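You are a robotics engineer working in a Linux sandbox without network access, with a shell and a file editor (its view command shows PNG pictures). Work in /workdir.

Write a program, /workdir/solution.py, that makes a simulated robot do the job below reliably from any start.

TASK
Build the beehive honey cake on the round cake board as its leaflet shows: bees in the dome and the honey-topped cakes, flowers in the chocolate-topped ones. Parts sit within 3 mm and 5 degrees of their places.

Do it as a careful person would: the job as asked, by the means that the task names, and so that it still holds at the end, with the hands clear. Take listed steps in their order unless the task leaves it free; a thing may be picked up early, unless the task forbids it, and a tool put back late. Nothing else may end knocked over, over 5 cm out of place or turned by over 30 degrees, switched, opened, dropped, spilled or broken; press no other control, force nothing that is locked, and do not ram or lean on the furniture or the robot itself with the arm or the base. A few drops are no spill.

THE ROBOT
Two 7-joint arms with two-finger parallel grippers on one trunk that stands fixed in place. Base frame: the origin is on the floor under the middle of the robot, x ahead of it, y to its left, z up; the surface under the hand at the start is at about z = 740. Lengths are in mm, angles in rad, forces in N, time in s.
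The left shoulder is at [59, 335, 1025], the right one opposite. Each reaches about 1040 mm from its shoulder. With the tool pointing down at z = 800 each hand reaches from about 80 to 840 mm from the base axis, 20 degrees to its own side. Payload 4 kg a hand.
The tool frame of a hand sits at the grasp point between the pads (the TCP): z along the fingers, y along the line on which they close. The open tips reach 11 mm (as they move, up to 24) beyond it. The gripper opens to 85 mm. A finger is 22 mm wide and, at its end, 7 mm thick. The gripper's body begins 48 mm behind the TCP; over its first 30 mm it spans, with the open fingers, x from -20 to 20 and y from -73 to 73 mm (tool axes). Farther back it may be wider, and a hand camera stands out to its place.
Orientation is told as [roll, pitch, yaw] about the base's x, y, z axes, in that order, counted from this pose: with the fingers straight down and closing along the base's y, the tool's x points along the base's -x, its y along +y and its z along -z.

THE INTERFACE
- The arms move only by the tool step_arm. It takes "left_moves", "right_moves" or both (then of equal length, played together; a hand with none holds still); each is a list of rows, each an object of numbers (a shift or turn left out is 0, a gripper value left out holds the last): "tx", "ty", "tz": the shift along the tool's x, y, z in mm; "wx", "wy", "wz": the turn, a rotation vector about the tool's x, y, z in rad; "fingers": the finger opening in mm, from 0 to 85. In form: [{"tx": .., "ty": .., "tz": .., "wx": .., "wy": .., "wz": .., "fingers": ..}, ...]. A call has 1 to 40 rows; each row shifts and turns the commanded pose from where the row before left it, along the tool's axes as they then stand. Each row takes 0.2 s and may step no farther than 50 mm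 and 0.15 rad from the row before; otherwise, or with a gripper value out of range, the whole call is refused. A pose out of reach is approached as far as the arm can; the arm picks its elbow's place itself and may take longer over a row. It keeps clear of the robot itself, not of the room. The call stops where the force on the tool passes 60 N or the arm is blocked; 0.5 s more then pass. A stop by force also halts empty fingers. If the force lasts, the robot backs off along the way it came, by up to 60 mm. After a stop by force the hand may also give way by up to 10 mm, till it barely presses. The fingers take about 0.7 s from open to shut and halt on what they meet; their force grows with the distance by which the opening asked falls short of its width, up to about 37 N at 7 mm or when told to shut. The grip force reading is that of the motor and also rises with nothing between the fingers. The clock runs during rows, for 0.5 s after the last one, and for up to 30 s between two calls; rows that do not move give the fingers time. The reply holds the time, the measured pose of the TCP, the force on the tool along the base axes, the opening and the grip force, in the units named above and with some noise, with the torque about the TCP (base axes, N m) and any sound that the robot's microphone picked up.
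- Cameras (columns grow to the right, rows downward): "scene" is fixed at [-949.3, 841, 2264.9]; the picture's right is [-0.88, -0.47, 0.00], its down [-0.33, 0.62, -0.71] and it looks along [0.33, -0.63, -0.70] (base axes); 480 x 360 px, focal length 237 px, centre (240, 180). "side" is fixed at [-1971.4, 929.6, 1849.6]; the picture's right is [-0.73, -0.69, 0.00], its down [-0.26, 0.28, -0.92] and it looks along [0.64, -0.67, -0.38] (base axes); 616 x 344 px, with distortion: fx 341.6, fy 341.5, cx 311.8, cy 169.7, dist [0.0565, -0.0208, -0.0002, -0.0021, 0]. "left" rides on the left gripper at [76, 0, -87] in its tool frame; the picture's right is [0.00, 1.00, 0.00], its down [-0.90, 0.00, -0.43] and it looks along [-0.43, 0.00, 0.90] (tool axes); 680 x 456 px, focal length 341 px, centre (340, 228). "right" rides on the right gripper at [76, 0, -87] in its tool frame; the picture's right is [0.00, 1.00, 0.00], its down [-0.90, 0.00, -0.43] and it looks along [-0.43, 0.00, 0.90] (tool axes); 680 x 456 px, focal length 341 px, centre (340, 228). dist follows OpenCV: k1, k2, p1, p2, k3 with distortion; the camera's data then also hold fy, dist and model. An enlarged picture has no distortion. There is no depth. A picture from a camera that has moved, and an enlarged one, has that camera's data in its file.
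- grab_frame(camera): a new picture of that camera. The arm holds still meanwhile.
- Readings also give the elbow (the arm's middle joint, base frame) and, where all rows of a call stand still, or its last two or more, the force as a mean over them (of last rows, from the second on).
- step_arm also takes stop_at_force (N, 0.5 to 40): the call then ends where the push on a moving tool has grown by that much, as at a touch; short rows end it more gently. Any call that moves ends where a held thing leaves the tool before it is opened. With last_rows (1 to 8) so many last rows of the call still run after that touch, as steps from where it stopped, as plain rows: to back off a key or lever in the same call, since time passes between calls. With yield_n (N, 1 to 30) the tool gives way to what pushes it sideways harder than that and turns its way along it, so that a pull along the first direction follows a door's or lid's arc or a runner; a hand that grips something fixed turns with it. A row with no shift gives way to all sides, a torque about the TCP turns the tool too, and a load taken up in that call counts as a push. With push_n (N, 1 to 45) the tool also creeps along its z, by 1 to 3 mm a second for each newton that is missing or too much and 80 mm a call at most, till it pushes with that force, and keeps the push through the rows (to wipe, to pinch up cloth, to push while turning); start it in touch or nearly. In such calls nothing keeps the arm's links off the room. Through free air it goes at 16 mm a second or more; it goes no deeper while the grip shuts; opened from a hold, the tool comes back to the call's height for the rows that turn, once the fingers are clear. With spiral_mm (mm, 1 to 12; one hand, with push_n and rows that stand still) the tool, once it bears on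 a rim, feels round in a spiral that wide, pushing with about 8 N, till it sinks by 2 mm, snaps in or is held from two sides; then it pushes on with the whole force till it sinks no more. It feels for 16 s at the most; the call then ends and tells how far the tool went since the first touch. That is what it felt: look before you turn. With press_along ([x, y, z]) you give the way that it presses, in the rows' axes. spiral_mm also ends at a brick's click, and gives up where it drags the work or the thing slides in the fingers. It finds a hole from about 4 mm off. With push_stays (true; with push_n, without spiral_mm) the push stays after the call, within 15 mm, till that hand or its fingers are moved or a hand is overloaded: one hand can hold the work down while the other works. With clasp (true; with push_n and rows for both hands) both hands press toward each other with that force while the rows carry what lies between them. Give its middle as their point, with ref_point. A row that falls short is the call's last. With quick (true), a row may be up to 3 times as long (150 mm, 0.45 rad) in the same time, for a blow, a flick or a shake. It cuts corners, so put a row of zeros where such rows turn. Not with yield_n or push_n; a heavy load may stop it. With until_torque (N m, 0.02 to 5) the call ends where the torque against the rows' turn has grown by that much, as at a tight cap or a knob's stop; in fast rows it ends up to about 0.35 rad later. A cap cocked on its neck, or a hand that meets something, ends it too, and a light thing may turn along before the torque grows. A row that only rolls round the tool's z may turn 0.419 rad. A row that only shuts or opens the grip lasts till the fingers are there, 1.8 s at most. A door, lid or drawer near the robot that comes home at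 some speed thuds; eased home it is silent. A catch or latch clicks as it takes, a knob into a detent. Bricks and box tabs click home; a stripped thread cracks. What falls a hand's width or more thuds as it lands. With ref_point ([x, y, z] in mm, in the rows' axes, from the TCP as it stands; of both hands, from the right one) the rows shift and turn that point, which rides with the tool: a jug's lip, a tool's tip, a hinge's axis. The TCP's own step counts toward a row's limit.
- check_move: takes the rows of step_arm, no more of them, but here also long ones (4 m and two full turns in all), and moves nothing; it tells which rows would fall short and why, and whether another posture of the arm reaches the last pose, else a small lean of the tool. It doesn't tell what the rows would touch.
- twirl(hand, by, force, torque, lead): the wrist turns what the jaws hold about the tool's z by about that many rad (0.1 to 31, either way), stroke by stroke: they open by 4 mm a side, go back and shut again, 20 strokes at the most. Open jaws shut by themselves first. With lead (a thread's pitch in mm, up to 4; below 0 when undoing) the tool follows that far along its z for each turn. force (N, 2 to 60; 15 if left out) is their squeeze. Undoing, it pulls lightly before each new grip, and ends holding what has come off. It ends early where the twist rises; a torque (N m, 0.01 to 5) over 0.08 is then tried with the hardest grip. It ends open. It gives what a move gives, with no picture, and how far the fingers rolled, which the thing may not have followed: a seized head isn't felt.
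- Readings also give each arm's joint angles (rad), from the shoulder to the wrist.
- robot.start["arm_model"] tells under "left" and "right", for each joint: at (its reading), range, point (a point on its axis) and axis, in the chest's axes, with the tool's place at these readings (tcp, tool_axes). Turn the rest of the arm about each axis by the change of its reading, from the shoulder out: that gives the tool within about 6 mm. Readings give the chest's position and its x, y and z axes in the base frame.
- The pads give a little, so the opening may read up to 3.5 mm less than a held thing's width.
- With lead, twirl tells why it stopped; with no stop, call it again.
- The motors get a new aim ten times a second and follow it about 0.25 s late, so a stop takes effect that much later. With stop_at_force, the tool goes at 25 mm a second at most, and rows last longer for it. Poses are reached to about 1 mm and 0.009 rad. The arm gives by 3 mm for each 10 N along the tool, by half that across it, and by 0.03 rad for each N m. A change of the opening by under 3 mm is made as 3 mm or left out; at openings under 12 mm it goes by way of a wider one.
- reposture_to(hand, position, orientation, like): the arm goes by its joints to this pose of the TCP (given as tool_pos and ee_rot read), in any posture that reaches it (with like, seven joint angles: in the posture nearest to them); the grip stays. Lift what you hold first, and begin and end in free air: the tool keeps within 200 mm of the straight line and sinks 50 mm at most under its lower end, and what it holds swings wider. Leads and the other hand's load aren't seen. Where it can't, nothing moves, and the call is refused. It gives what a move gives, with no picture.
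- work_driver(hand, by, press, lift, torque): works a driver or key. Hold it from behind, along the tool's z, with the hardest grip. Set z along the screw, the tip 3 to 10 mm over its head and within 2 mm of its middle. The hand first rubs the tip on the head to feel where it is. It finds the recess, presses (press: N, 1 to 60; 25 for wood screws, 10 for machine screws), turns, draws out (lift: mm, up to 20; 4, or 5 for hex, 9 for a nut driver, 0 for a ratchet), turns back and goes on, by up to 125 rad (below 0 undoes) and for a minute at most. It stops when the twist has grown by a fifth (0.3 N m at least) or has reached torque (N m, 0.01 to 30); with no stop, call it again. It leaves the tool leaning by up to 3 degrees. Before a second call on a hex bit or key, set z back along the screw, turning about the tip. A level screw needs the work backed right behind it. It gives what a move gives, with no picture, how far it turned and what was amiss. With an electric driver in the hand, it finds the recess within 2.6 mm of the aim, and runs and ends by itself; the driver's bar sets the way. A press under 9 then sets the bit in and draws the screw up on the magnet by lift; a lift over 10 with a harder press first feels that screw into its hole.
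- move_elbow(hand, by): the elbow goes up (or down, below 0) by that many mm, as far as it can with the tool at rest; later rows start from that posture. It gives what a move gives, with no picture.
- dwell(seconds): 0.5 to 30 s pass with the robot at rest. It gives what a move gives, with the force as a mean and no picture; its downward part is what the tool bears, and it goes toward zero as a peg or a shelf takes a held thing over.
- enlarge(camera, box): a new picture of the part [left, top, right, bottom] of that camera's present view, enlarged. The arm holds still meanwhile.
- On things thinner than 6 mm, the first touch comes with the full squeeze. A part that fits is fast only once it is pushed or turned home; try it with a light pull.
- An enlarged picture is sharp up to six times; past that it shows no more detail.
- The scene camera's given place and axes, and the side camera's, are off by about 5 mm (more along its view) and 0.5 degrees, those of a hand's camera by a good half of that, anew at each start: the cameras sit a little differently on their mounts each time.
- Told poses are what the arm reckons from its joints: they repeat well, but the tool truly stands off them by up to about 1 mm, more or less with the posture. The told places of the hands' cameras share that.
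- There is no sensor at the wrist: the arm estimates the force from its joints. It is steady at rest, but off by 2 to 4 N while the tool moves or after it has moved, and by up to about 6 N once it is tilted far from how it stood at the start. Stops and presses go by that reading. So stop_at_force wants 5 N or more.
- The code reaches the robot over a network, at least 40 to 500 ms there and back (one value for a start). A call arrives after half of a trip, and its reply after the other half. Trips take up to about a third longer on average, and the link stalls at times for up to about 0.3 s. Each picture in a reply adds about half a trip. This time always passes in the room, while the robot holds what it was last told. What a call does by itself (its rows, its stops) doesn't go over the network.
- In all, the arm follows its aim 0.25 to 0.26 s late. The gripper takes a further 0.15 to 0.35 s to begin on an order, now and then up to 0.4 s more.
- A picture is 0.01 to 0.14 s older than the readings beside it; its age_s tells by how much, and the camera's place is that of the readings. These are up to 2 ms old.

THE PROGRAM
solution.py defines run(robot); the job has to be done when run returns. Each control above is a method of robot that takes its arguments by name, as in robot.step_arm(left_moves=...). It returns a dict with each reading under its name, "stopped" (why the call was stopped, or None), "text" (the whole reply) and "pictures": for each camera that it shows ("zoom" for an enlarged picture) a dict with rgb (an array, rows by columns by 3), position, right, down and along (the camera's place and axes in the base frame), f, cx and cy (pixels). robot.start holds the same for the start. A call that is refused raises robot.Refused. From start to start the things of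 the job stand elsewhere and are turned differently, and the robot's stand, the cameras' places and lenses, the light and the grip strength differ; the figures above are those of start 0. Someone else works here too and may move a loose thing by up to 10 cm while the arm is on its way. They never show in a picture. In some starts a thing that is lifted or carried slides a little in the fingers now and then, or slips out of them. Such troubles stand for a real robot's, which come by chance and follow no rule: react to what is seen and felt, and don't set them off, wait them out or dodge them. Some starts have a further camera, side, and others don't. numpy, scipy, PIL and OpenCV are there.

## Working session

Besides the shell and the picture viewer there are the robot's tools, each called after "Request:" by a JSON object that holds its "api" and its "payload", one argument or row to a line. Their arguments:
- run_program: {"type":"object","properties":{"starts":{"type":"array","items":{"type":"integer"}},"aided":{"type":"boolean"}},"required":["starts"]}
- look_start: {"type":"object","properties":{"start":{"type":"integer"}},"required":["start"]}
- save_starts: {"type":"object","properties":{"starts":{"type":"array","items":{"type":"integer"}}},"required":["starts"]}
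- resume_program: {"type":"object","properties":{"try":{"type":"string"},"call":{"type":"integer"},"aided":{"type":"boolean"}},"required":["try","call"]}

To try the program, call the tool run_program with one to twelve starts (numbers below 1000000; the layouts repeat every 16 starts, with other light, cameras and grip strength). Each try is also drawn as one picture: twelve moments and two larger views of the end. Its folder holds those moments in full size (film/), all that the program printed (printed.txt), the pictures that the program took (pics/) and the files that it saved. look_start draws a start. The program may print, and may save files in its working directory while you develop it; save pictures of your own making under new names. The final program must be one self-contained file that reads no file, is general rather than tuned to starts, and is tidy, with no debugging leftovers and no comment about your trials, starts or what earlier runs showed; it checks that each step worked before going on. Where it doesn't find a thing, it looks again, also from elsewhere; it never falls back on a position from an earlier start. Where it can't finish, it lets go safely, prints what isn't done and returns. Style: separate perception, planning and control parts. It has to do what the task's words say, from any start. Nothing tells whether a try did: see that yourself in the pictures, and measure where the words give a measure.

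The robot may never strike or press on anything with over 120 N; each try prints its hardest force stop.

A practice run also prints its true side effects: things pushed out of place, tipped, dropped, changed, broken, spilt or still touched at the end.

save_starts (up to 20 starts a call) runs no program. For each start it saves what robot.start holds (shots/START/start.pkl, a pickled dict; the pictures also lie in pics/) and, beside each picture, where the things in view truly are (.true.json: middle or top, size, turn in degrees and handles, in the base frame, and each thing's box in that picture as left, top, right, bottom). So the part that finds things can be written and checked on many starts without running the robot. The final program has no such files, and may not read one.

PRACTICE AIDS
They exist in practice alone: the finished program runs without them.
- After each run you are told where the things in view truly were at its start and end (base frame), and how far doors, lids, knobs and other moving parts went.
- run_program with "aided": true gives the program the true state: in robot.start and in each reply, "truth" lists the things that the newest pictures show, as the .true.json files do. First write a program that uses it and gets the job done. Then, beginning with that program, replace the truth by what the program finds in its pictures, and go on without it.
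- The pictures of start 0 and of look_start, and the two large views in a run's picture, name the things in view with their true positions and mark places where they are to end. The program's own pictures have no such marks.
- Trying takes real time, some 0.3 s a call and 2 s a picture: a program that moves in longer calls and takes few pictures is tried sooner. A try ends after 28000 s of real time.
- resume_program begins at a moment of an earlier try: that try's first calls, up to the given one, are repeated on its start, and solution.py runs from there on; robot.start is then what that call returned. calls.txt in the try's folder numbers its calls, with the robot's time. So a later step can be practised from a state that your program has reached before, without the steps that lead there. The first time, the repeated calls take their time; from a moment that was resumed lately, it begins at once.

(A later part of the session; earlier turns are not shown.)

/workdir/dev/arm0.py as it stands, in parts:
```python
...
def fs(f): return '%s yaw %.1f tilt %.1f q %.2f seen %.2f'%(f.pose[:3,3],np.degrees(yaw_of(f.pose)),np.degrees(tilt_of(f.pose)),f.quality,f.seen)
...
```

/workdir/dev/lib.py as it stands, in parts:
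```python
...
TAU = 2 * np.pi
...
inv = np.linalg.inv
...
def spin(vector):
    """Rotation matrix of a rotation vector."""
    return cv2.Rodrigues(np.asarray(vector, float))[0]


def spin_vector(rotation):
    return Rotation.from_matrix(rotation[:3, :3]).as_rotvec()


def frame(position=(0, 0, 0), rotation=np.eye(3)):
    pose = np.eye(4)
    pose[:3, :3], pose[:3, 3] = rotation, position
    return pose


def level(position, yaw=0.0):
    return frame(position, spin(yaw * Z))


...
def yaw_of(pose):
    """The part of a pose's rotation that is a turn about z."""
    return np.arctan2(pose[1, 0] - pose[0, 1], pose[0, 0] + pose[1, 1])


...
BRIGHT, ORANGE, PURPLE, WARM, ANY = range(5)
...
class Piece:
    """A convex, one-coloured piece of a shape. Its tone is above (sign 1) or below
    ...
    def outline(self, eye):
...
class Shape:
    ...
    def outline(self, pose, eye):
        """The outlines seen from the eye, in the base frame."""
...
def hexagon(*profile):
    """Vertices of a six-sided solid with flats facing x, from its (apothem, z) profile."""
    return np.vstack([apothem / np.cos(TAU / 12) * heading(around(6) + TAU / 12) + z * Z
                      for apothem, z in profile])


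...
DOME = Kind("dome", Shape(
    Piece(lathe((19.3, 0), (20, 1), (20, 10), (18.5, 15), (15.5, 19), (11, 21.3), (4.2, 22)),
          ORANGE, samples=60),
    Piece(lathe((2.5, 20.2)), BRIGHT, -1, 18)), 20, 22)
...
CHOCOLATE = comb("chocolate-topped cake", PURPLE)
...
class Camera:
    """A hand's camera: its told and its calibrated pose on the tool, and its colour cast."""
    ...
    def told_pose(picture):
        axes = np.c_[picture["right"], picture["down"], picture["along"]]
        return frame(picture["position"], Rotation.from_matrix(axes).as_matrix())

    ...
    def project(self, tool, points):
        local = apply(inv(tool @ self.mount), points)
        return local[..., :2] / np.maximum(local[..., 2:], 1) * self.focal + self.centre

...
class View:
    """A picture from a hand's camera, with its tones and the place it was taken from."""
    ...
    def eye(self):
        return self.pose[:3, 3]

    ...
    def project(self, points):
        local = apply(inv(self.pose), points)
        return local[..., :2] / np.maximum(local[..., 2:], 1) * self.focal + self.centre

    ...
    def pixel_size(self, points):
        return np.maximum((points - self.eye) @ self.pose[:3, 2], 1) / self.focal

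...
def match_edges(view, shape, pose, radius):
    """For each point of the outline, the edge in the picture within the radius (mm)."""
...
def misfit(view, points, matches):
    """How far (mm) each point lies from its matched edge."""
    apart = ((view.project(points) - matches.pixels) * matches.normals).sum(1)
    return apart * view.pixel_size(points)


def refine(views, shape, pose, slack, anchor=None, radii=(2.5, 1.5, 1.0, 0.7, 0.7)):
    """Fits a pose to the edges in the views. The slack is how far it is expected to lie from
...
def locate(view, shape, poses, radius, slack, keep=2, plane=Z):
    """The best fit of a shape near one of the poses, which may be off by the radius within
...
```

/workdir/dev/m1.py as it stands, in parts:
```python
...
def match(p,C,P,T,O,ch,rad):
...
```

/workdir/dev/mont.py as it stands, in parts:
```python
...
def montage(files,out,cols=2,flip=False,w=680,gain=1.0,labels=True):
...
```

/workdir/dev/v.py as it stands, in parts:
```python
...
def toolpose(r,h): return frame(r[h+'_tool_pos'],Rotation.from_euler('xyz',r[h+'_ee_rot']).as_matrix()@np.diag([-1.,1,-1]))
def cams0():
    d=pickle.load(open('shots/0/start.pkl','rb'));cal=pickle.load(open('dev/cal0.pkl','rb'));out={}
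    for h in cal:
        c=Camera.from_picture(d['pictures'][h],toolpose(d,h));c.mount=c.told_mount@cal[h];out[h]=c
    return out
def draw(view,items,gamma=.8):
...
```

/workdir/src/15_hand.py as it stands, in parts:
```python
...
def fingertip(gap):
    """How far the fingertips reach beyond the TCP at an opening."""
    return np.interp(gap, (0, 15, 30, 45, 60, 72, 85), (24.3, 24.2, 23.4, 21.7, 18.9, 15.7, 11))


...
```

View /workdir/view/a.png

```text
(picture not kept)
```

```bash
cd /workdir
cat > dev/m8.py <<'E'
from dev.v import *
import copy
from functools import lru_cache
C=cams0();cam=C['right'];RUN='007_start0'
def padshape(half,tip,w,r,th,L):
    a=np.linspace(0,TAU/4,6)
    prof=[(s*(w-r+r*np.cos(t)),tip-r+r*np.sin(t)) for s in(1,-1) for t in a]+[(w,tip-L),(-w,tip-L)]
    return Shape(*(Piece(np.array([(x,s*y,z) for x,z in prof for y in(half,half+th)]),ANY,samples=80) for s in(1,-1)))
def cmb(a,h,d): return Shape(Piece(hexagon((a,29.2),(a,30.8),(a-1.2,32)),ORANGE,samples=72),Piece(hexagon((a-.5,0),(a-.5,28))),Piece(hexagon((h,d)),BRIGHT,-1,18))
N=['ax%d'%i for i in range(4)]+['ay%d'%i for i in range(4)]
V=[View(ld(n,RUN)['pic'],cam,85.) for n in N];F=[View(ld(n,RUN)['pic'],cam,85.) for n in('padR1','padR-1')]+[View(ld(n)['pic'],cam,85.) for n in('finA','finB')]
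for v in F: v.clear=np.ones_like(v.clear)
for v in V+F: v.f0=v.focal
x=np.r_[.8,1,2.5,.94,.18,0, 43.5,13,11.6,6.3,6.1,37.5, 0,0,0, 614.5,-97,740,132,22,2.5,30.2, 0]
mk=lru_cache(None)(lambda f,a:f(*a))
def setup(x):
    m=cam.told_mount;cam.mount=frame(m[:3,3]+x[:3],spin(x[3:6]/100)@m[:3,:3])
    for v in V+F: v.focal=v.f0*(1+x[22]/100*FREE)
    return [(v,mk(padshape,tuple(x[6:12])),v.tool@level([x[12],x[13],0],x[14]/100),'pad') for v in F]+[(v,mk(cmb,tuple(x[19:22])),level(x[15:18],np.radians(x[18])),n) for v,n in zip(V,N)]
FREE=int(sys.argv[1])
for rad in (3,3,2,1.5,1,1,.8,.6,.6,.6,.6,.6):
    S=setup(x);obs=[]
    for j,(v,s,P,n) in enumerate(S):
        m=match_edges(v,s,P,rad);full=s.outline(P,v.eye).points;obs.append((j,m,cKDTree(full).query(m.points)[1],len(full)))
    def res(x,each=False):
        S=setup(x);r=[]
        for j,m,idx,n in obs:
            v,s,P,_=S[j];pts=s.outline(P,v.eye).points
            pts=pts[idx] if len(pts)==n else m.points
            e=misfit(v,pts,m);r.append(e if each else e*m.weights/(.12+.3*v.pixel_size(pts)))
        return r if each else np.concatenate(r+[(x-x0)*.5])
    x0=x.copy();r0=res(x);J=np.array([(res(x+.01*e)-r0)/.01 for e in np.eye(len(x))]).T;J[abs(J)>40]=0
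    dx=np.zeros(len(x))
    for _ in range(8):
        w=1/(1+((r0+J@dx)/rad/2)**2);dx=-np.linalg.solve((J.T*w)@J,(J.T*w)@r0)
    x=x+dx
print('mount',x[:6],'pad',x[6:12],'padoff',x[12:15],'comb',x[15:22],'f',x[22])
print(' '.join('%s %.2f'%(S[o[0]][3],np.median(abs(e))) for o,e in zip(obs,res(x,True))))
S=setup(x)
for v,s,P,n in S[4:]: print(n,fs(refine([v],s,P,(5,5,5,.003,.003,.1))))
montage([draw(v,[(s,P)]) for v,s,P,_ in S[:6]],'view/a.png')
E
python3 -m dev.m8 1;python3 -m dev.m8 0
```

```text
Traceback (most recent call last):
  File "<frozen runpy>", line 203, in _run_module_as_main
  File "<frozen runpy>", line 88, in _run_code
  File "/workdir/dev/m8.py", line 24, in <module>
    m=match_edges(v,s,P,rad);full=s.outline(P,v.eye).points;obs.append((j,m,cKDTree(full).query(m.points)[1],len(full)))
                                                                                                ^^^^^^^^
AttributeError: 'NoneType' object has no attribute 'points'
Traceback (most recent call last):
  File "/workdir/dev/m8.py", line 24, in <module>
    m=match_edges(v,s,P,rad);full=s.outline(P,v.eye).points;obs.append((j,m,cKDTree(full).query(m.points)[1],len(full)))
                                                                                                ^^^^^^^^
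AttributeError: 'NoneType' object has no attribute 'points'
```

```bash
cd /workdir; python3 -m dev.show 007_start0 4 padR1 padR-1 ax0 ax1 ax2 ay0 ay1 r1
```

```text
(no output)
```

View /workdir/view/a.png

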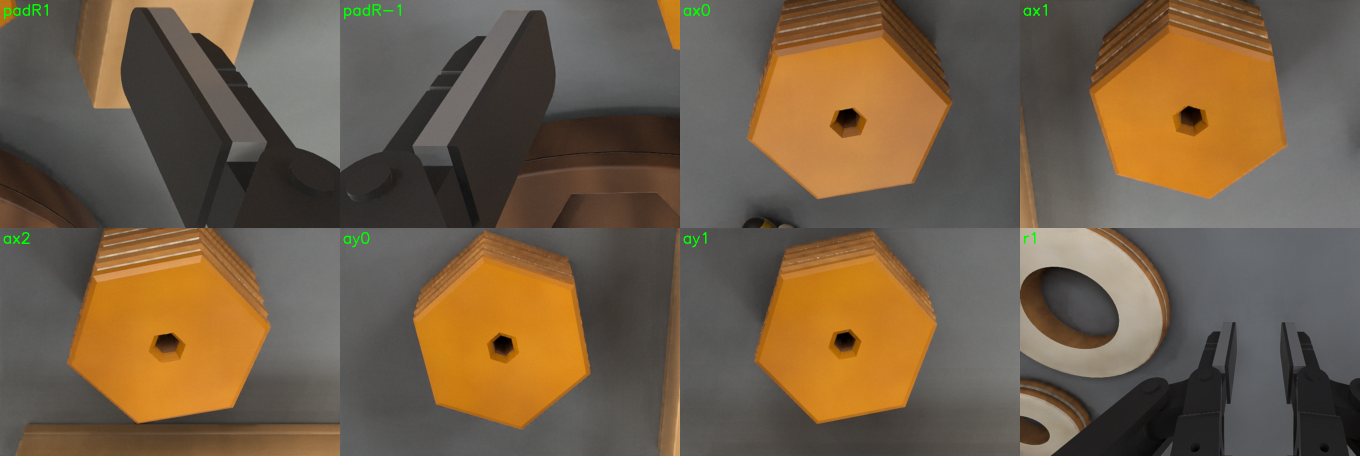

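```bash
cd /workdir; sed -i 's/        m=match_edges(v,s,P,rad);full/        m=match_edges(v,s,P,rad)\n        if not m: print(rad,n,x);continue\n        full/' dev/m8.py; python3 -m dev.m8 0 2>&1 | head -20
```

```text
2 pad [ -1.79  -4.76   2.2    0.42   1.11  -5.    -2.31 -89.71  -0.51   0.07  -0.49  -1.82  78.74  -5.05  -5.   614.82 -97.9  739.68 135.    21.51   3.31  31.32   0.  ]
2 pad [ -1.79  -4.76   2.2    0.42   1.11  -5.    -2.31 -89.71  -0.51   0.07  -0.49  -1.82  78.74  -5.05  -5.   614.82 -97.9  739.68 135.    21.51   3.31  31.32   0.  ]
2 pad [ -1.79  -4.76   2.2    0.42   1.11  -5.    -2.31 -89.71  -0.51   0.07  -0.49  -1.82  78.74  -5.05  -5.   614.82 -97.9  739.68 135.    21.51   3.31  31.32   0.  ]
2 pad [ -1.79  -4.76   2.2    0.42   1.11  -5.    -2.31 -89.71  -0.51   0.07  -0.49  -1.82  78.74  -5.05  -5.   614.82 -97.9  739.68 135.    21.51   3.31  31.32   0.  ]
1.5 pad [ -2.21  -6.     1.05   0.41   1.26  -6.66  -2.31 -89.71  -0.51   0.07  -0.49  -1.82  78.74  -5.05  -5.   614.75 -97.86 740.75 135.91  21.53   3.57  32.13   0.  ]
1.5 pad [ -2.21  -6.     1.05   0.41   1.26  -6.66  -2.31 -89.71  -0.51   0.07  -0.49  -1.82  78.74  -5.05  -5.   614.75 -97.86 740.75 135.91  21.53   3.57  32.13   0.  ]
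1.5 pad [ -2.21  -6.     1.05   0.41   1.26  -6.66  -2.31 -89.71  -0.51   0.07  -0.49  -1.82  78.74  -5.05  -5.   614.75 -97.86 740.75 135.91  21.53   3.57  32.13   0.  ]
1.5 pad [ -2.21  -6.     1.05   0.41   1.26  -6.66  -2.31 -89.71  -0.51   0.07  -0.49  -1.82  78.74  -5.05  -5.   614.75 -97.86 740.75 135.91  21.53   3.57  32.13   0.  ]
1 pad [ -2.21  -6.64  -0.1    0.4    1.21  -7.49  -2.31 -89.71  -0.51   0.07  -0.49  -1.82  78.74  -5.05  -5.   614.7  -97.84 741.9  136.36  21.55   3.69  32.31   0.  ]
1 pad [ -2.21  -6.64  -0.1    0.4    1.21  -7.49  -2.31 -89.71  -0.51   0.07  -0.49  -1.82  78.74  -5.05  -5.   614.7  -97.84 741.9  136.36  21.55   3.69  32.31   0.  ]
1 pad [ -2.21  -6.64  -0.1    0.4    1.21  -7.49  -2.31 -89.71  -0.51   0.07  -0.49  -1.82  78.74  -5.05  -5.   614.7  -97.84 741.9  136.36  21.55   3.69  32.31   0.  ]
1 pad [ -2.21  -6.64  -0.1    0.4    1.21  -7.49  -2.31 -89.71  -0.51   0.07  -0.49  -1.82  78.74  -5.05  -5.   614.7  -97.84 741.9  136.36  21.55   3.69  32.31   0.  ]
1 pad [ -2.49  -7.14  -1.21   0.39   1.28  -8.13  -2.31 -89.71  -0.51   0.07  -0.49  -1.82  78.74  -5.05  -5.   614.7  -97.83 743.17 136.7   21.53   3.75  32.24   0.  ]
1 pad [ -2.49  -7.14  -1.21   0.39   1.28  -8.13  -2.31 -89.71  -0.51   0.07  -0.49  -1.82  78.74  -5.05  -5.   614.7  -97.83 743.17 136.7   21.53   3.75  32.24   0.  ]
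1 pad [ -2.49  -7.14  -1.21   0.39   1.28  -8.13  -2.31 -89.71  -0.51   0.07  -0.49  -1.82  78.74  -5.05  -5.   614.7  -97.83 743.17 136.7   21.53   3.75  32.24   0.  ]
1 pad [ -2.49  -7.14  -1.21   0.39   1.28  -8.13  -2.31 -89.71  -0.51   0.07  -0.49  -1.82  78.74  -5.05  -5.   614.7  -97.83 743.17 136.7   21.53   3.75  32.24   0.  ]
0.8 pad [ -2.52  -7.57  -2.35   0.39   1.27  -8.72  -2.31 -89.71  -0.51   0.07  -0.49  -1.82  78.74  -5.05  -5.   614.69 -97.83 744.3  137.03  21.53   3.77  32.21   0.  ]
0.8 pad [ -2.52  -7.57  -2.35   0.39   1.27  -8.72  -2.31 -89.71  -0.51   0.07  -0.49  -1.82  78.74  -5.05  -5.   614.69 -97.83 744.3  137.03  21.53   3.77  32.21   0.  ]
0.8 pad [ -2.52  -7.57  -2.35   0.39   1.27  -8.72  -2.31 -89.71  -0.51   0.07  -0.49  -1.82  78.74  -5.05  -5.   614.69 -97.83 744.3  137.03  21.53   3.77  32.21   0.  ]
0.8 pad [ -2.52  -7.57  -2.35   0.39   1.27  -8.72  -2.31 -89.71  -0.51   0.07  -0.49  -1.82  78.74  -5.05  -5.   614.69 -97.83 744.3  137.03  21.53   3.77  32.21   0.  ]
```

```bash
cd /workdir; python3 - <<'E'
s=open('dev/m8.py').read()
s=s.replace("e=misfit(v,pts,m);r.append(e if each else e*m.weights/(.12+.3*v.pixel_size(pts)))","g=G[j];e=((v.project(pts)-m.pixels)*m.normals).sum(1)*g;r.append(e if each else e*m.weights/(.12+.3*g))")
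s=s.replace("    def res(x,each=False):","    G={j:S[j][0].pixel_size(m.points) for j,m,_,_ in obs}\n    def res(x,each=False):")
s=s.replace("[(x-x0)*.5])","[(x-x0)*.5,[(x[6]-42.7)*100,(x[7]-11)*100,x[14]*100]])")
open('dev/m8.py','w').write(s)
E
python3 -m dev.m8 0 2>&1 | head -12;python3 -m dev.m8 1 2>&1 | head -2
```

```text
mount [-2.26 -6.88 -8.55  0.37  1.17 -7.72] pad [45.24  7.36 11.68  5.19  7.   39.15] padoff [-5.46 -1.45 -7.97] comb [614.7  -97.86 750.45 136.46  21.55   3.89  31.97] f 0.0
pad 0.01 pad 0.05 pad 0.04 pad 0.02 ax0 0.06 ax1 0.04 ax2 0.22 ax3 0.08 ay0 0.11 ay1 0.18 ay2 0.07 ay3 0.07
ax0 [614.64 -97.86 750.45] yaw 136.5 tilt 0.1 q 0.93 seen 1.00
ax1 [614.71 -97.81 750.45] yaw 136.4 tilt 0.0 q 0.87 seen 1.00
ax2 [614.79 -97.5  750.93] yaw 136.5 tilt 0.1 q 0.86 seen 1.00
ax3 [614.63 -97.83 750.52] yaw 136.5 tilt 0.1 q 0.93 seen 1.00
ay0 [614.95 -97.45 749.83] yaw 136.5 tilt 0.1 q 0.98 seen 1.00
ay1 [614.71 -98.03 750.21] yaw 136.5 tilt 0.0 q 0.86 seen 1.00
ay2 [614.77 -98.16 749.91] yaw 136.5 tilt 0.1 q 0.97 seen 1.00
ay3 [614.49 -97.89 750.76] yaw 136.4 tilt 0.0 q 0.85 seen 1.00
mount [-2.23 -7.45 -7.69  0.37  1.07 -8.46] pad [45.36  8.05 11.73  5.23  6.99 39.18] padoff [-5.51 -1.41 -8.71] comb [614.71 -97.85 749.83 136.89  21.61   3.9   31.97] f -0.3337332846697867
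pad 0.01 pad 0.05 pad 0.04 pad 0.03 ax0 0.06 ax1 0.05 ax2 0.22 ax3 0.09 ay0 0.11 ay1 0.19 ay2 0.07 ay3 0.08
```

```bash
cd /workdir; sed -i 's/)\*100,(x\[7\]-11)\*100,x\[14\]\*100\]/)*39,(x[7]-11)*39,x[14]*39]*8/' dev/m8.py; python3 -m dev.m8 0 2>&1 | head -12;python3 -m dev.m8 1 2>&1 | head -2
```

```text
mount [-2.09 -1.01  0.82  0.31  1.21  0.25] pad [42.7  11.   11.03  4.91  6.6  36.97] padoff [-1.11 -1.95 -0.  ] comb [614.73 -97.96 741.2  131.91  21.54   3.87  32.03] f 0.0
pad 0.01 pad 0.05 pad 0.03 pad 0.02 ax0 0.04 ax1 0.06 ax2 0.21 ax3 0.11 ay0 0.13 ay1 0.14 ay2 0.10 ay3 0.09
ax0 [614.69 -97.98 741.22] yaw 131.9 tilt 0.1 q 0.82 seen 1.00
ax1 [614.7  -97.94 741.14] yaw 131.9 tilt 0.0 q 0.87 seen 1.00
ax2 [614.8  -97.62 741.59] yaw 132.0 tilt 0.1 q 0.86 seen 1.00
ax3 [614.59 -97.86 741.19] yaw 132.0 tilt 0.1 q 0.94 seen 1.00
ay0 [614.97 -97.53 740.56] yaw 131.9 tilt 0.1 q 0.98 seen 1.00
ay1 [614.8  -98.11 740.93] yaw 132.0 tilt 0.0 q 0.86 seen 1.00
ay2 [614.81 -98.26 740.65] yaw 131.9 tilt 0.1 q 0.96 seen 1.00
ay3 [614.52 -98.01 741.53] yaw 131.8 tilt 0.0 q 0.86 seen 1.00
mount [-2.06 -1.01  0.91  0.31  1.19  0.24] pad [42.7  11.   11.03  4.91  6.6  36.95] padoff [-1.07 -1.95 -0.  ] comb [614.73 -97.96 741.15 131.92  21.55   3.88  32.03] f -0.06420566005547636
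pad 0.01 pad 0.05 pad 0.04 pad 0.02 ax0 0.04 ax1 0.06 ax2 0.21 ax3 0.11 ay0 0.13 ay1 0.15 ay2 0.09 ay3 0.09
```

```bash
cd /workdir; cat > dev/m9.py <<'E'
from dev.v import *
C=cams0();cam=C['right'];RUN='007_start0'
def padshape(gap,sides=(1,-1)):
    half,tip,w,r,th,L=gap/2+.15,fingertip(gap),11,5,6.6,37
    a=np.linspace(0,TAU/4,6)
    prof=[(s*(w-r+r*np.cos(t)),tip-r+r*np.sin(t)) for s in(1,-1) for t in a]+[(w,tip-L),(-w,tip-L)]
    return Shape(*(Piece(np.array([(x,s*y,z) for x,z in prof for y in(half,half+th)]),ANY,samples=80) for s in sides))
x=np.array([-2.09,-1.01,.82,.31,1.21,.25]);m=cam.told_mount;cam.mount=frame(m[:3,3]+x[:3],spin(x[3:6]/100)@m[:3,:3]);print(m)
ims=[]
for n in 'padR1 padR-1 b1 b2 b3 b5 b6_222 f3 f4_3 f5 d1'.split():
    d=ld(n,RUN);v=View(d['pic'],cam,d['gap']);v.clear[:]=1;out=[]
    it=[]
    for s in(1,-1):
        sh=padshape(d['gap'],(s,));f=refine([v],sh,v.tool@frame((-1,-1.5,0)),(2,2,.01,.001,.001,.001),radii=(3,2.5,2,1.5,1,.7,.7));out.append('%s q%.2f'%((inv(v.tool)@f.pose)[:3,3],f.quality));it.append((sh,f.pose))
    print(n,d['gap'],v.tool[:3,3],out);ims.append(draw(v,it))
for n,k,P in (('d0',DOME,level([718,-278,740])),('d3',DOME,level([718,-280,740])),('d1',DOME,level([718,-280,789])),('f3',CHOCOLATE,level([623,-250,740],np.radians(-124))),('f4_3',CHOCOLATE,level([623,-250,740],np.radians(-124))),('f6',CHOCOLATE,level([623,-250,740],np.radians(-124)))):
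    d=ld(n,RUN);v=View(d['pic'],cam,d['gap']);f=locate(v,k.shape,[P],6,(5,5,.01,.001,.001,.1));print(n,v.tool[:3,3],fs(f));ims.append(draw(v,[(k.shape,f.pose)]))
montage(ims[:16],'view/a.png',cols=4,w=340)
E
python3 -m dev.m9
```

```text
[[  0.    -0.9   -0.43  76.23]
 [  1.     0.    -0.    -1.63]
 [  0.    -0.43   0.9  -86.76]
 [  0.     0.     0.     1.  ]]
padR1 85.1 [611.68 -97.7  801.  ] ['[-1.07 -1.95 -0.  ] q0.96', '[-1.  -1.5  0. ] q0.00']
padR-1 85.1 [611.68 -97.69 801.01] ['[-1.  -1.5  0. ] q0.00', '[-1.06 -1.96 -0.  ] q0.85']
b1 40.8 [ 625.54 -385.29  766.96] ['[-0.7  -2.47  0.01] q0.93', '[-0.9   0.3  -0.01] q0.70']
b2 22.7 [ 625.33 -384.68  763.99] ['[-0.71 -2.3  -0.01] q0.78', '[-0.72 -1.62 -0.  ] q0.82']
b3 22.7 [ 623.68 -383.04  808.08] ['[-0.74 -2.31 -0.  ] q0.88', '[-0.79 -1.61  0.  ] q0.84']
b5 35.2 [ 625.14 -384.21  765.52] ['[-0.71 -2.1  -0.  ] q0.96', '[-0.74 -1.86 -0.  ] q0.96']
b6_222 22.7 [ 625.   -383.43  787.33] ['[-0.78 -2.08 -0.  ] q0.91', '[-0.78 -1.83 -0.  ] q0.90']
f3 19.5 [ 625.76 -251.04  851.46] ['[-0.78 -1.94 -0.  ] q0.97', '[-0.85 -1.95 -0.  ] q0.84']
f4_3 19.5 [ 628.25 -254.64  819.87] ['[-0.78 -1.96  0.01] q1.00', '[-0.81 -1.92  0.01] q0.89']
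f5 31.7 [ 627.94 -254.64  804.76] ['[-0.77 -2.07  0.01] q0.96', '[-0.78 -1.82  0.01] q0.80']
d1 36.0 [ 718.87 -283.19  814.59] ['[-0.75 -2.23 -0.  ] q0.74', '[-0.78 -1.67  0.  ] q0.67']
d0 [ 718.71 -280.71  833.83] [ 718.25 -278.55  740.  ] yaw -4.3 tilt 0.0 q 0.67 seen 1.00
d3 [ 719.31 -283.39  834.91] [ 718.19 -282.11  740.  ] yaw -4.6 tilt 0.0 q 0.73 seen 1.00
d1 [ 718.87 -283.19  814.59] [ 717.9  -281.53  789.  ] yaw -7.4 tilt 0.0 q 0.25 seen 0.71
f3 [ 625.76 -251.04  851.46] [ 624.22 -250.7   740.  ] yaw -123.5 tilt 0.0 q 0.69 seen 1.00
f4_3 [ 628.25 -254.64  819.87] [ 623.98 -251.25  740.  ] yaw -122.4 tilt 0.0 q 0.64 seen 0.71
f6 [ 628.15 -254.42  874.55] [ 623.97 -250.69  740.  ] yaw -123.8 tilt 0.0 q 0.72 seen 0.96
```

View /workdir/view/a.png

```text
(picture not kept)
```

```bash
cd /workdir; cat > dev/m10.py <<'E'
from dev.v import *
import re
RUN='007_start0';last=None
M0=frame((76,0,-87),np.array([[0,1,0],[-.9021,0,-.4315],[-.4315,0,.9021]]).T)
for l in open(f'runs/{RUN}/printed.txt'):
    m=re.match(r'\s*(travel|nudge|wait|fingers \S+) \[(.*?)\](?: err \[.*?\] \[(.*?)\])?',l)
    if m: last=np.array(m.group(2).split(),float);e=m.group(3)
    m=re.match(r'\s*look (\S+)',l)
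    if m:
        T=Camera.told_pose(ld(m.group(1),RUN)['pic'])@inv(M0);R=T[:3,:3]@np.diag([-1.,1,-1]);y=yaw_of(R)
        print(m.group(1),last,T[:3,3]-last,round(y,4),1000*spin_vector(R@spin(-y*Z))[:2],e)
for s in range(8):
    d=pickle.load(open(f'shots/{s}/start.pkl','rb'))
    print(s,*[(lambda D:(D[:3,3],1000*spin_vector(D)))(inv(toolpose(d,h))@Camera.told_pose(d['pictures'][h])@inv(M0)) for h in('left','right')])
E
python3 -m dev.m10 | sed 's/array//g; s/  */ /g'; cat runs/007_start0/pics/000_right.json 2>/dev/null | head -c 600; ls runs/007_start0/pics | head -5
```

```text
ax0 [613.2 -96.9 803.1] [-0.29 -1.91 -0.81] -0.0001 [-0.05 -1.21] 2. -2. -2.
ax1 [613.3 -96.1 801.7] [ 0.24 -1.47 -0.62] -1.5679 [0.31 0.85] -0. 2. 1.
ax2 [613.4 -96.5 801.7] [ 0.69 -1.87 -0.29] -3.1415 [-2.93 0.09] -2. 4. -1.18
ax3 [613.8 -95.7 801.8] [-0.43 -2.33 -1.24] 1.5705 [0.76 1.79] 4. 2. -4.18
padR1 [613.8 -95.7 801.8] [-0.33 -2.32 -1.13] 1.5708 [0.89 1.51] 4. 2. -4.18
padR-1 [613.8 -95.7 801.8] [-0.33 -2.31 -1.13] 1.5708 [0.98 1.53] 4. 2. -4.18
ay0 [613.6 -96.4 902.2] [ 0.16 -2.22 -1.03] 1.5711 [0.94 1.28] 4. 2.01 -2.18
ay1 [613.7 -96.4 902.1] [ 0.67 -2.23 -1.34] -3.1397 [-3.3 -3.11] -2. -3. -0.
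ay2 [613.7 -96.4 901.8] [ 0.09 -1.6 -0.52] -1.5699 [-1.12 -0.25] -2. 2. 1.
ay3 [613.1 -96.4 901.9] [-0.38 -1.73 -0.49] -0.0006 [-2.06 -0.18] -2. 0. -4.
b0 [ 639.7 -382.1 817.8] [-0.58 -1.66 -0.56] -0.0171 [-0.74 0.79] 0. 0. -0.55
b1 [ 625.8 -385. 767.2] [-0.6 -2.08 -0.56] -0.0082 [-7.55 2.22] -4.99 2.03 -4.64
b2 [ 625.6 -384.6 764.3] [-0.61 -1.86 -0.64] -0.0079 [ 2.72 -3.39] None
b3 [ 624.3 -383. 808.8] [-0.95 -1.83 -1.05] 0.0008 [0.15 8.54] 2.02 9. 4.34
b4 [ 623.8 -383.2 808.1] [-0.45 -1.63 -0.45] 0.0006 [0.29 8.63] None
b5 [ 625.1 -384. 765.7] [-0.29 -2. -0.51] -0.006 [-2.73 -2.45] None
b6_236 [ 624.5 -383.2 787.9] [-0.17 -1.62 -0.6 ] -0.0063 [-2.85 -2.67] -2.02 -3.99 -2.65
b6_228 [ 625.8 -383.1 787.6] [-0.4 -1.85 -0.95] -0.006 [2.37 4.62] 4.02 3.98 -2.65
b6_222 [ 625.1 -383.3 787.6] [-0.42 -1.92 -0.6 ] 0.003 [1.8 1.34] 4. 2. 6.35
f0 [ 617.2 -425.3 831.6] [-0.19 -1.41 -0.47] -1.5665 [ 2.2 -3.27] 2. -2. 1.
f1 [ 622.5 -415.4 785. ] [-0. -1.66 -0.36] -1.6157 [0.77 1.11] 0.14 3. 2.07
f2 [ 622.4 -415.6 785.3] [ 0.09 -1.46 -0.66] -1.6156 [0.77 1.18] None
f3 [ 623.5 -250.1 851.8] [ 0.49 -0.54 -0.67] -1.6152 [0.96 1.59] -2. 4.07 -2.01
f4_3 [ 624.7 -252.3 820.4] [ 1.79 -1.9 -0.87] -1.6153 [ 99.51 -23.86] -3.9 3.9 7.05
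f4_3 [ 626.2 -252.4 819.6] [ 0.29 -1.8 -0.07] -1.6153 [ 99.51 -23.86] 7.92 -0.6 -1.31
f4_-13 [ 626.3 -252.9 804.5] [-0.24 -1.31 -0.17] -1.6154 [ 87.72 -20.46] -5.93 3.01 -1.04
f5 [ 626.3 -252.8 804.8] [-0.13 -1.41 -0.37] -1.6155 [ 87.71 -20.75] None
f6 [ 626.2 -252.6 874.6] [ 0.19 -1.39 -0.38] -1.6155 [ 87.91 -20.87] 0. -0. 0.
d0 [ 718.7 -277.1 833.8] [ 0.32 -1.82 -0.3 ] -3.1356 [ 0.42 -1.34] 1.99 4. -0. 
d1 [ 718.7 -279.8 814.8] [ 0.48 -1.6 -0.55] -3.1355 [ 0.78 -3.22] 2. 0.01 4. 
d2 [ 718.6 -279.7 814.8] [ 0.44 -1.7 -0.81] -3.1354 [ 0.73 -2.77] None
d3 [ 719.3 -279.9 835.5] [ 0.34 -1.7 -0.92] 3.1385 [ 0.76 -1.57] 2. -0. -5.19
r0 [414.2 363.4 830.6] [-0.4 -1.26 -1.21] 1.5708 [-4.11 1.11] -2. 2. -1.
r1 [414.1 364. 800.7] [-0.1 -1.42 -1.02] 1.5705 [-0.27 -3.26] 2. -3. -1.
r2 [414.2 363.9 800.3] [-0.33 -1.43 -0.73] 1.5706 [-0.36 -2.95] None
r3 [414.3 364.4 800.4] [ 0.28 -1.65 -1.2 ] 1.5701 [-3.98 1.93] 0. 3. -1.
r4 [414.6 364.3 800.1] [-0.12 -1.55 -0.9 ] 1.5701 [-3.98 1.98] None
i0 [611.3 475.9 826.1] [ 0.05 -0.93 -0.38] 3.139 [-2.53 -6.35] -2. -2. 2.
i1 [611.4 475.8 767.4] [ 0.53 -1.22 -0.86] -3.1401 [-1.23 -6.08] None
i2 [611.7 476. 792.5] [ 0.03 -1.3 -1.36] -3.14 [-0.91 -6.13] -0. -5. 2.19
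0 (([ 0.68, -0.9 , 0.88]), ([ 2.15, -0.22, -0.5 ])) (([ 0.32, -1.79, 0.33]), ([ 2.19, 1.11, -0.33]))
1 (([ 0.68, -0.97, 0.87]), ([ 1.96, 2.89, -0.04])) (([ 0.66, -1.72, 0.64]), ([0.9 , 1.88, 1.54]))
2 (([-0.46, -0.51, 1.12]), ([ 0.25, 1.56, -1.53])) (([-1.21, -0.65, 0.58]), ([ 2.06, 1.03, -0.71]))
3 (([ 0.62, -0.42, 0.62]), ([-1.5 , 0.27, 1.06])) (([ 0.25, -1.28, 0.35]), ([-0.12, 1.37, 1.86]))
4 (([0.59, 0.8 , 0.79]), ([-0.19, -0.09, -0.36])) (([1.25, 1.36, 0.87]), ([ 0.3 , 0.25, -1.09]))
5 (([ 1.19, -0.43, 0.87]), ([-0.47, 2.24, -1.67])) (([ 1.43, -1.05, 0.6 ]), ([-0.11, 2.64, -1.87]))
6 (([0.52, 0.76, 0.92]), ([0.23, 0.27, 0.01])) (([0.76, 1.68, 0.34]), ([ 0.74, 1.79, -1.32]))
7 (([0.07, 0.23, 0.85]), ([-0.48, 1.99, 1.47])) (([-0.91, 0.08, 0.61]), ([-0.53, 1.7 , 0.93]))
{"position": [430.6, -198.4, 1075.6], "right": [-0.0003, 1.0, -0.0002], "down": [0.9017, 0.0004, 0.4323], "along": [0.4323, 0.0, -0.9017], "f": 341.3, "cx": 340.0, "cy": 228.0, "age_s": 0.044}000_left.json
000_left.png
000_right.json
000_right.png
000_scene.json
```

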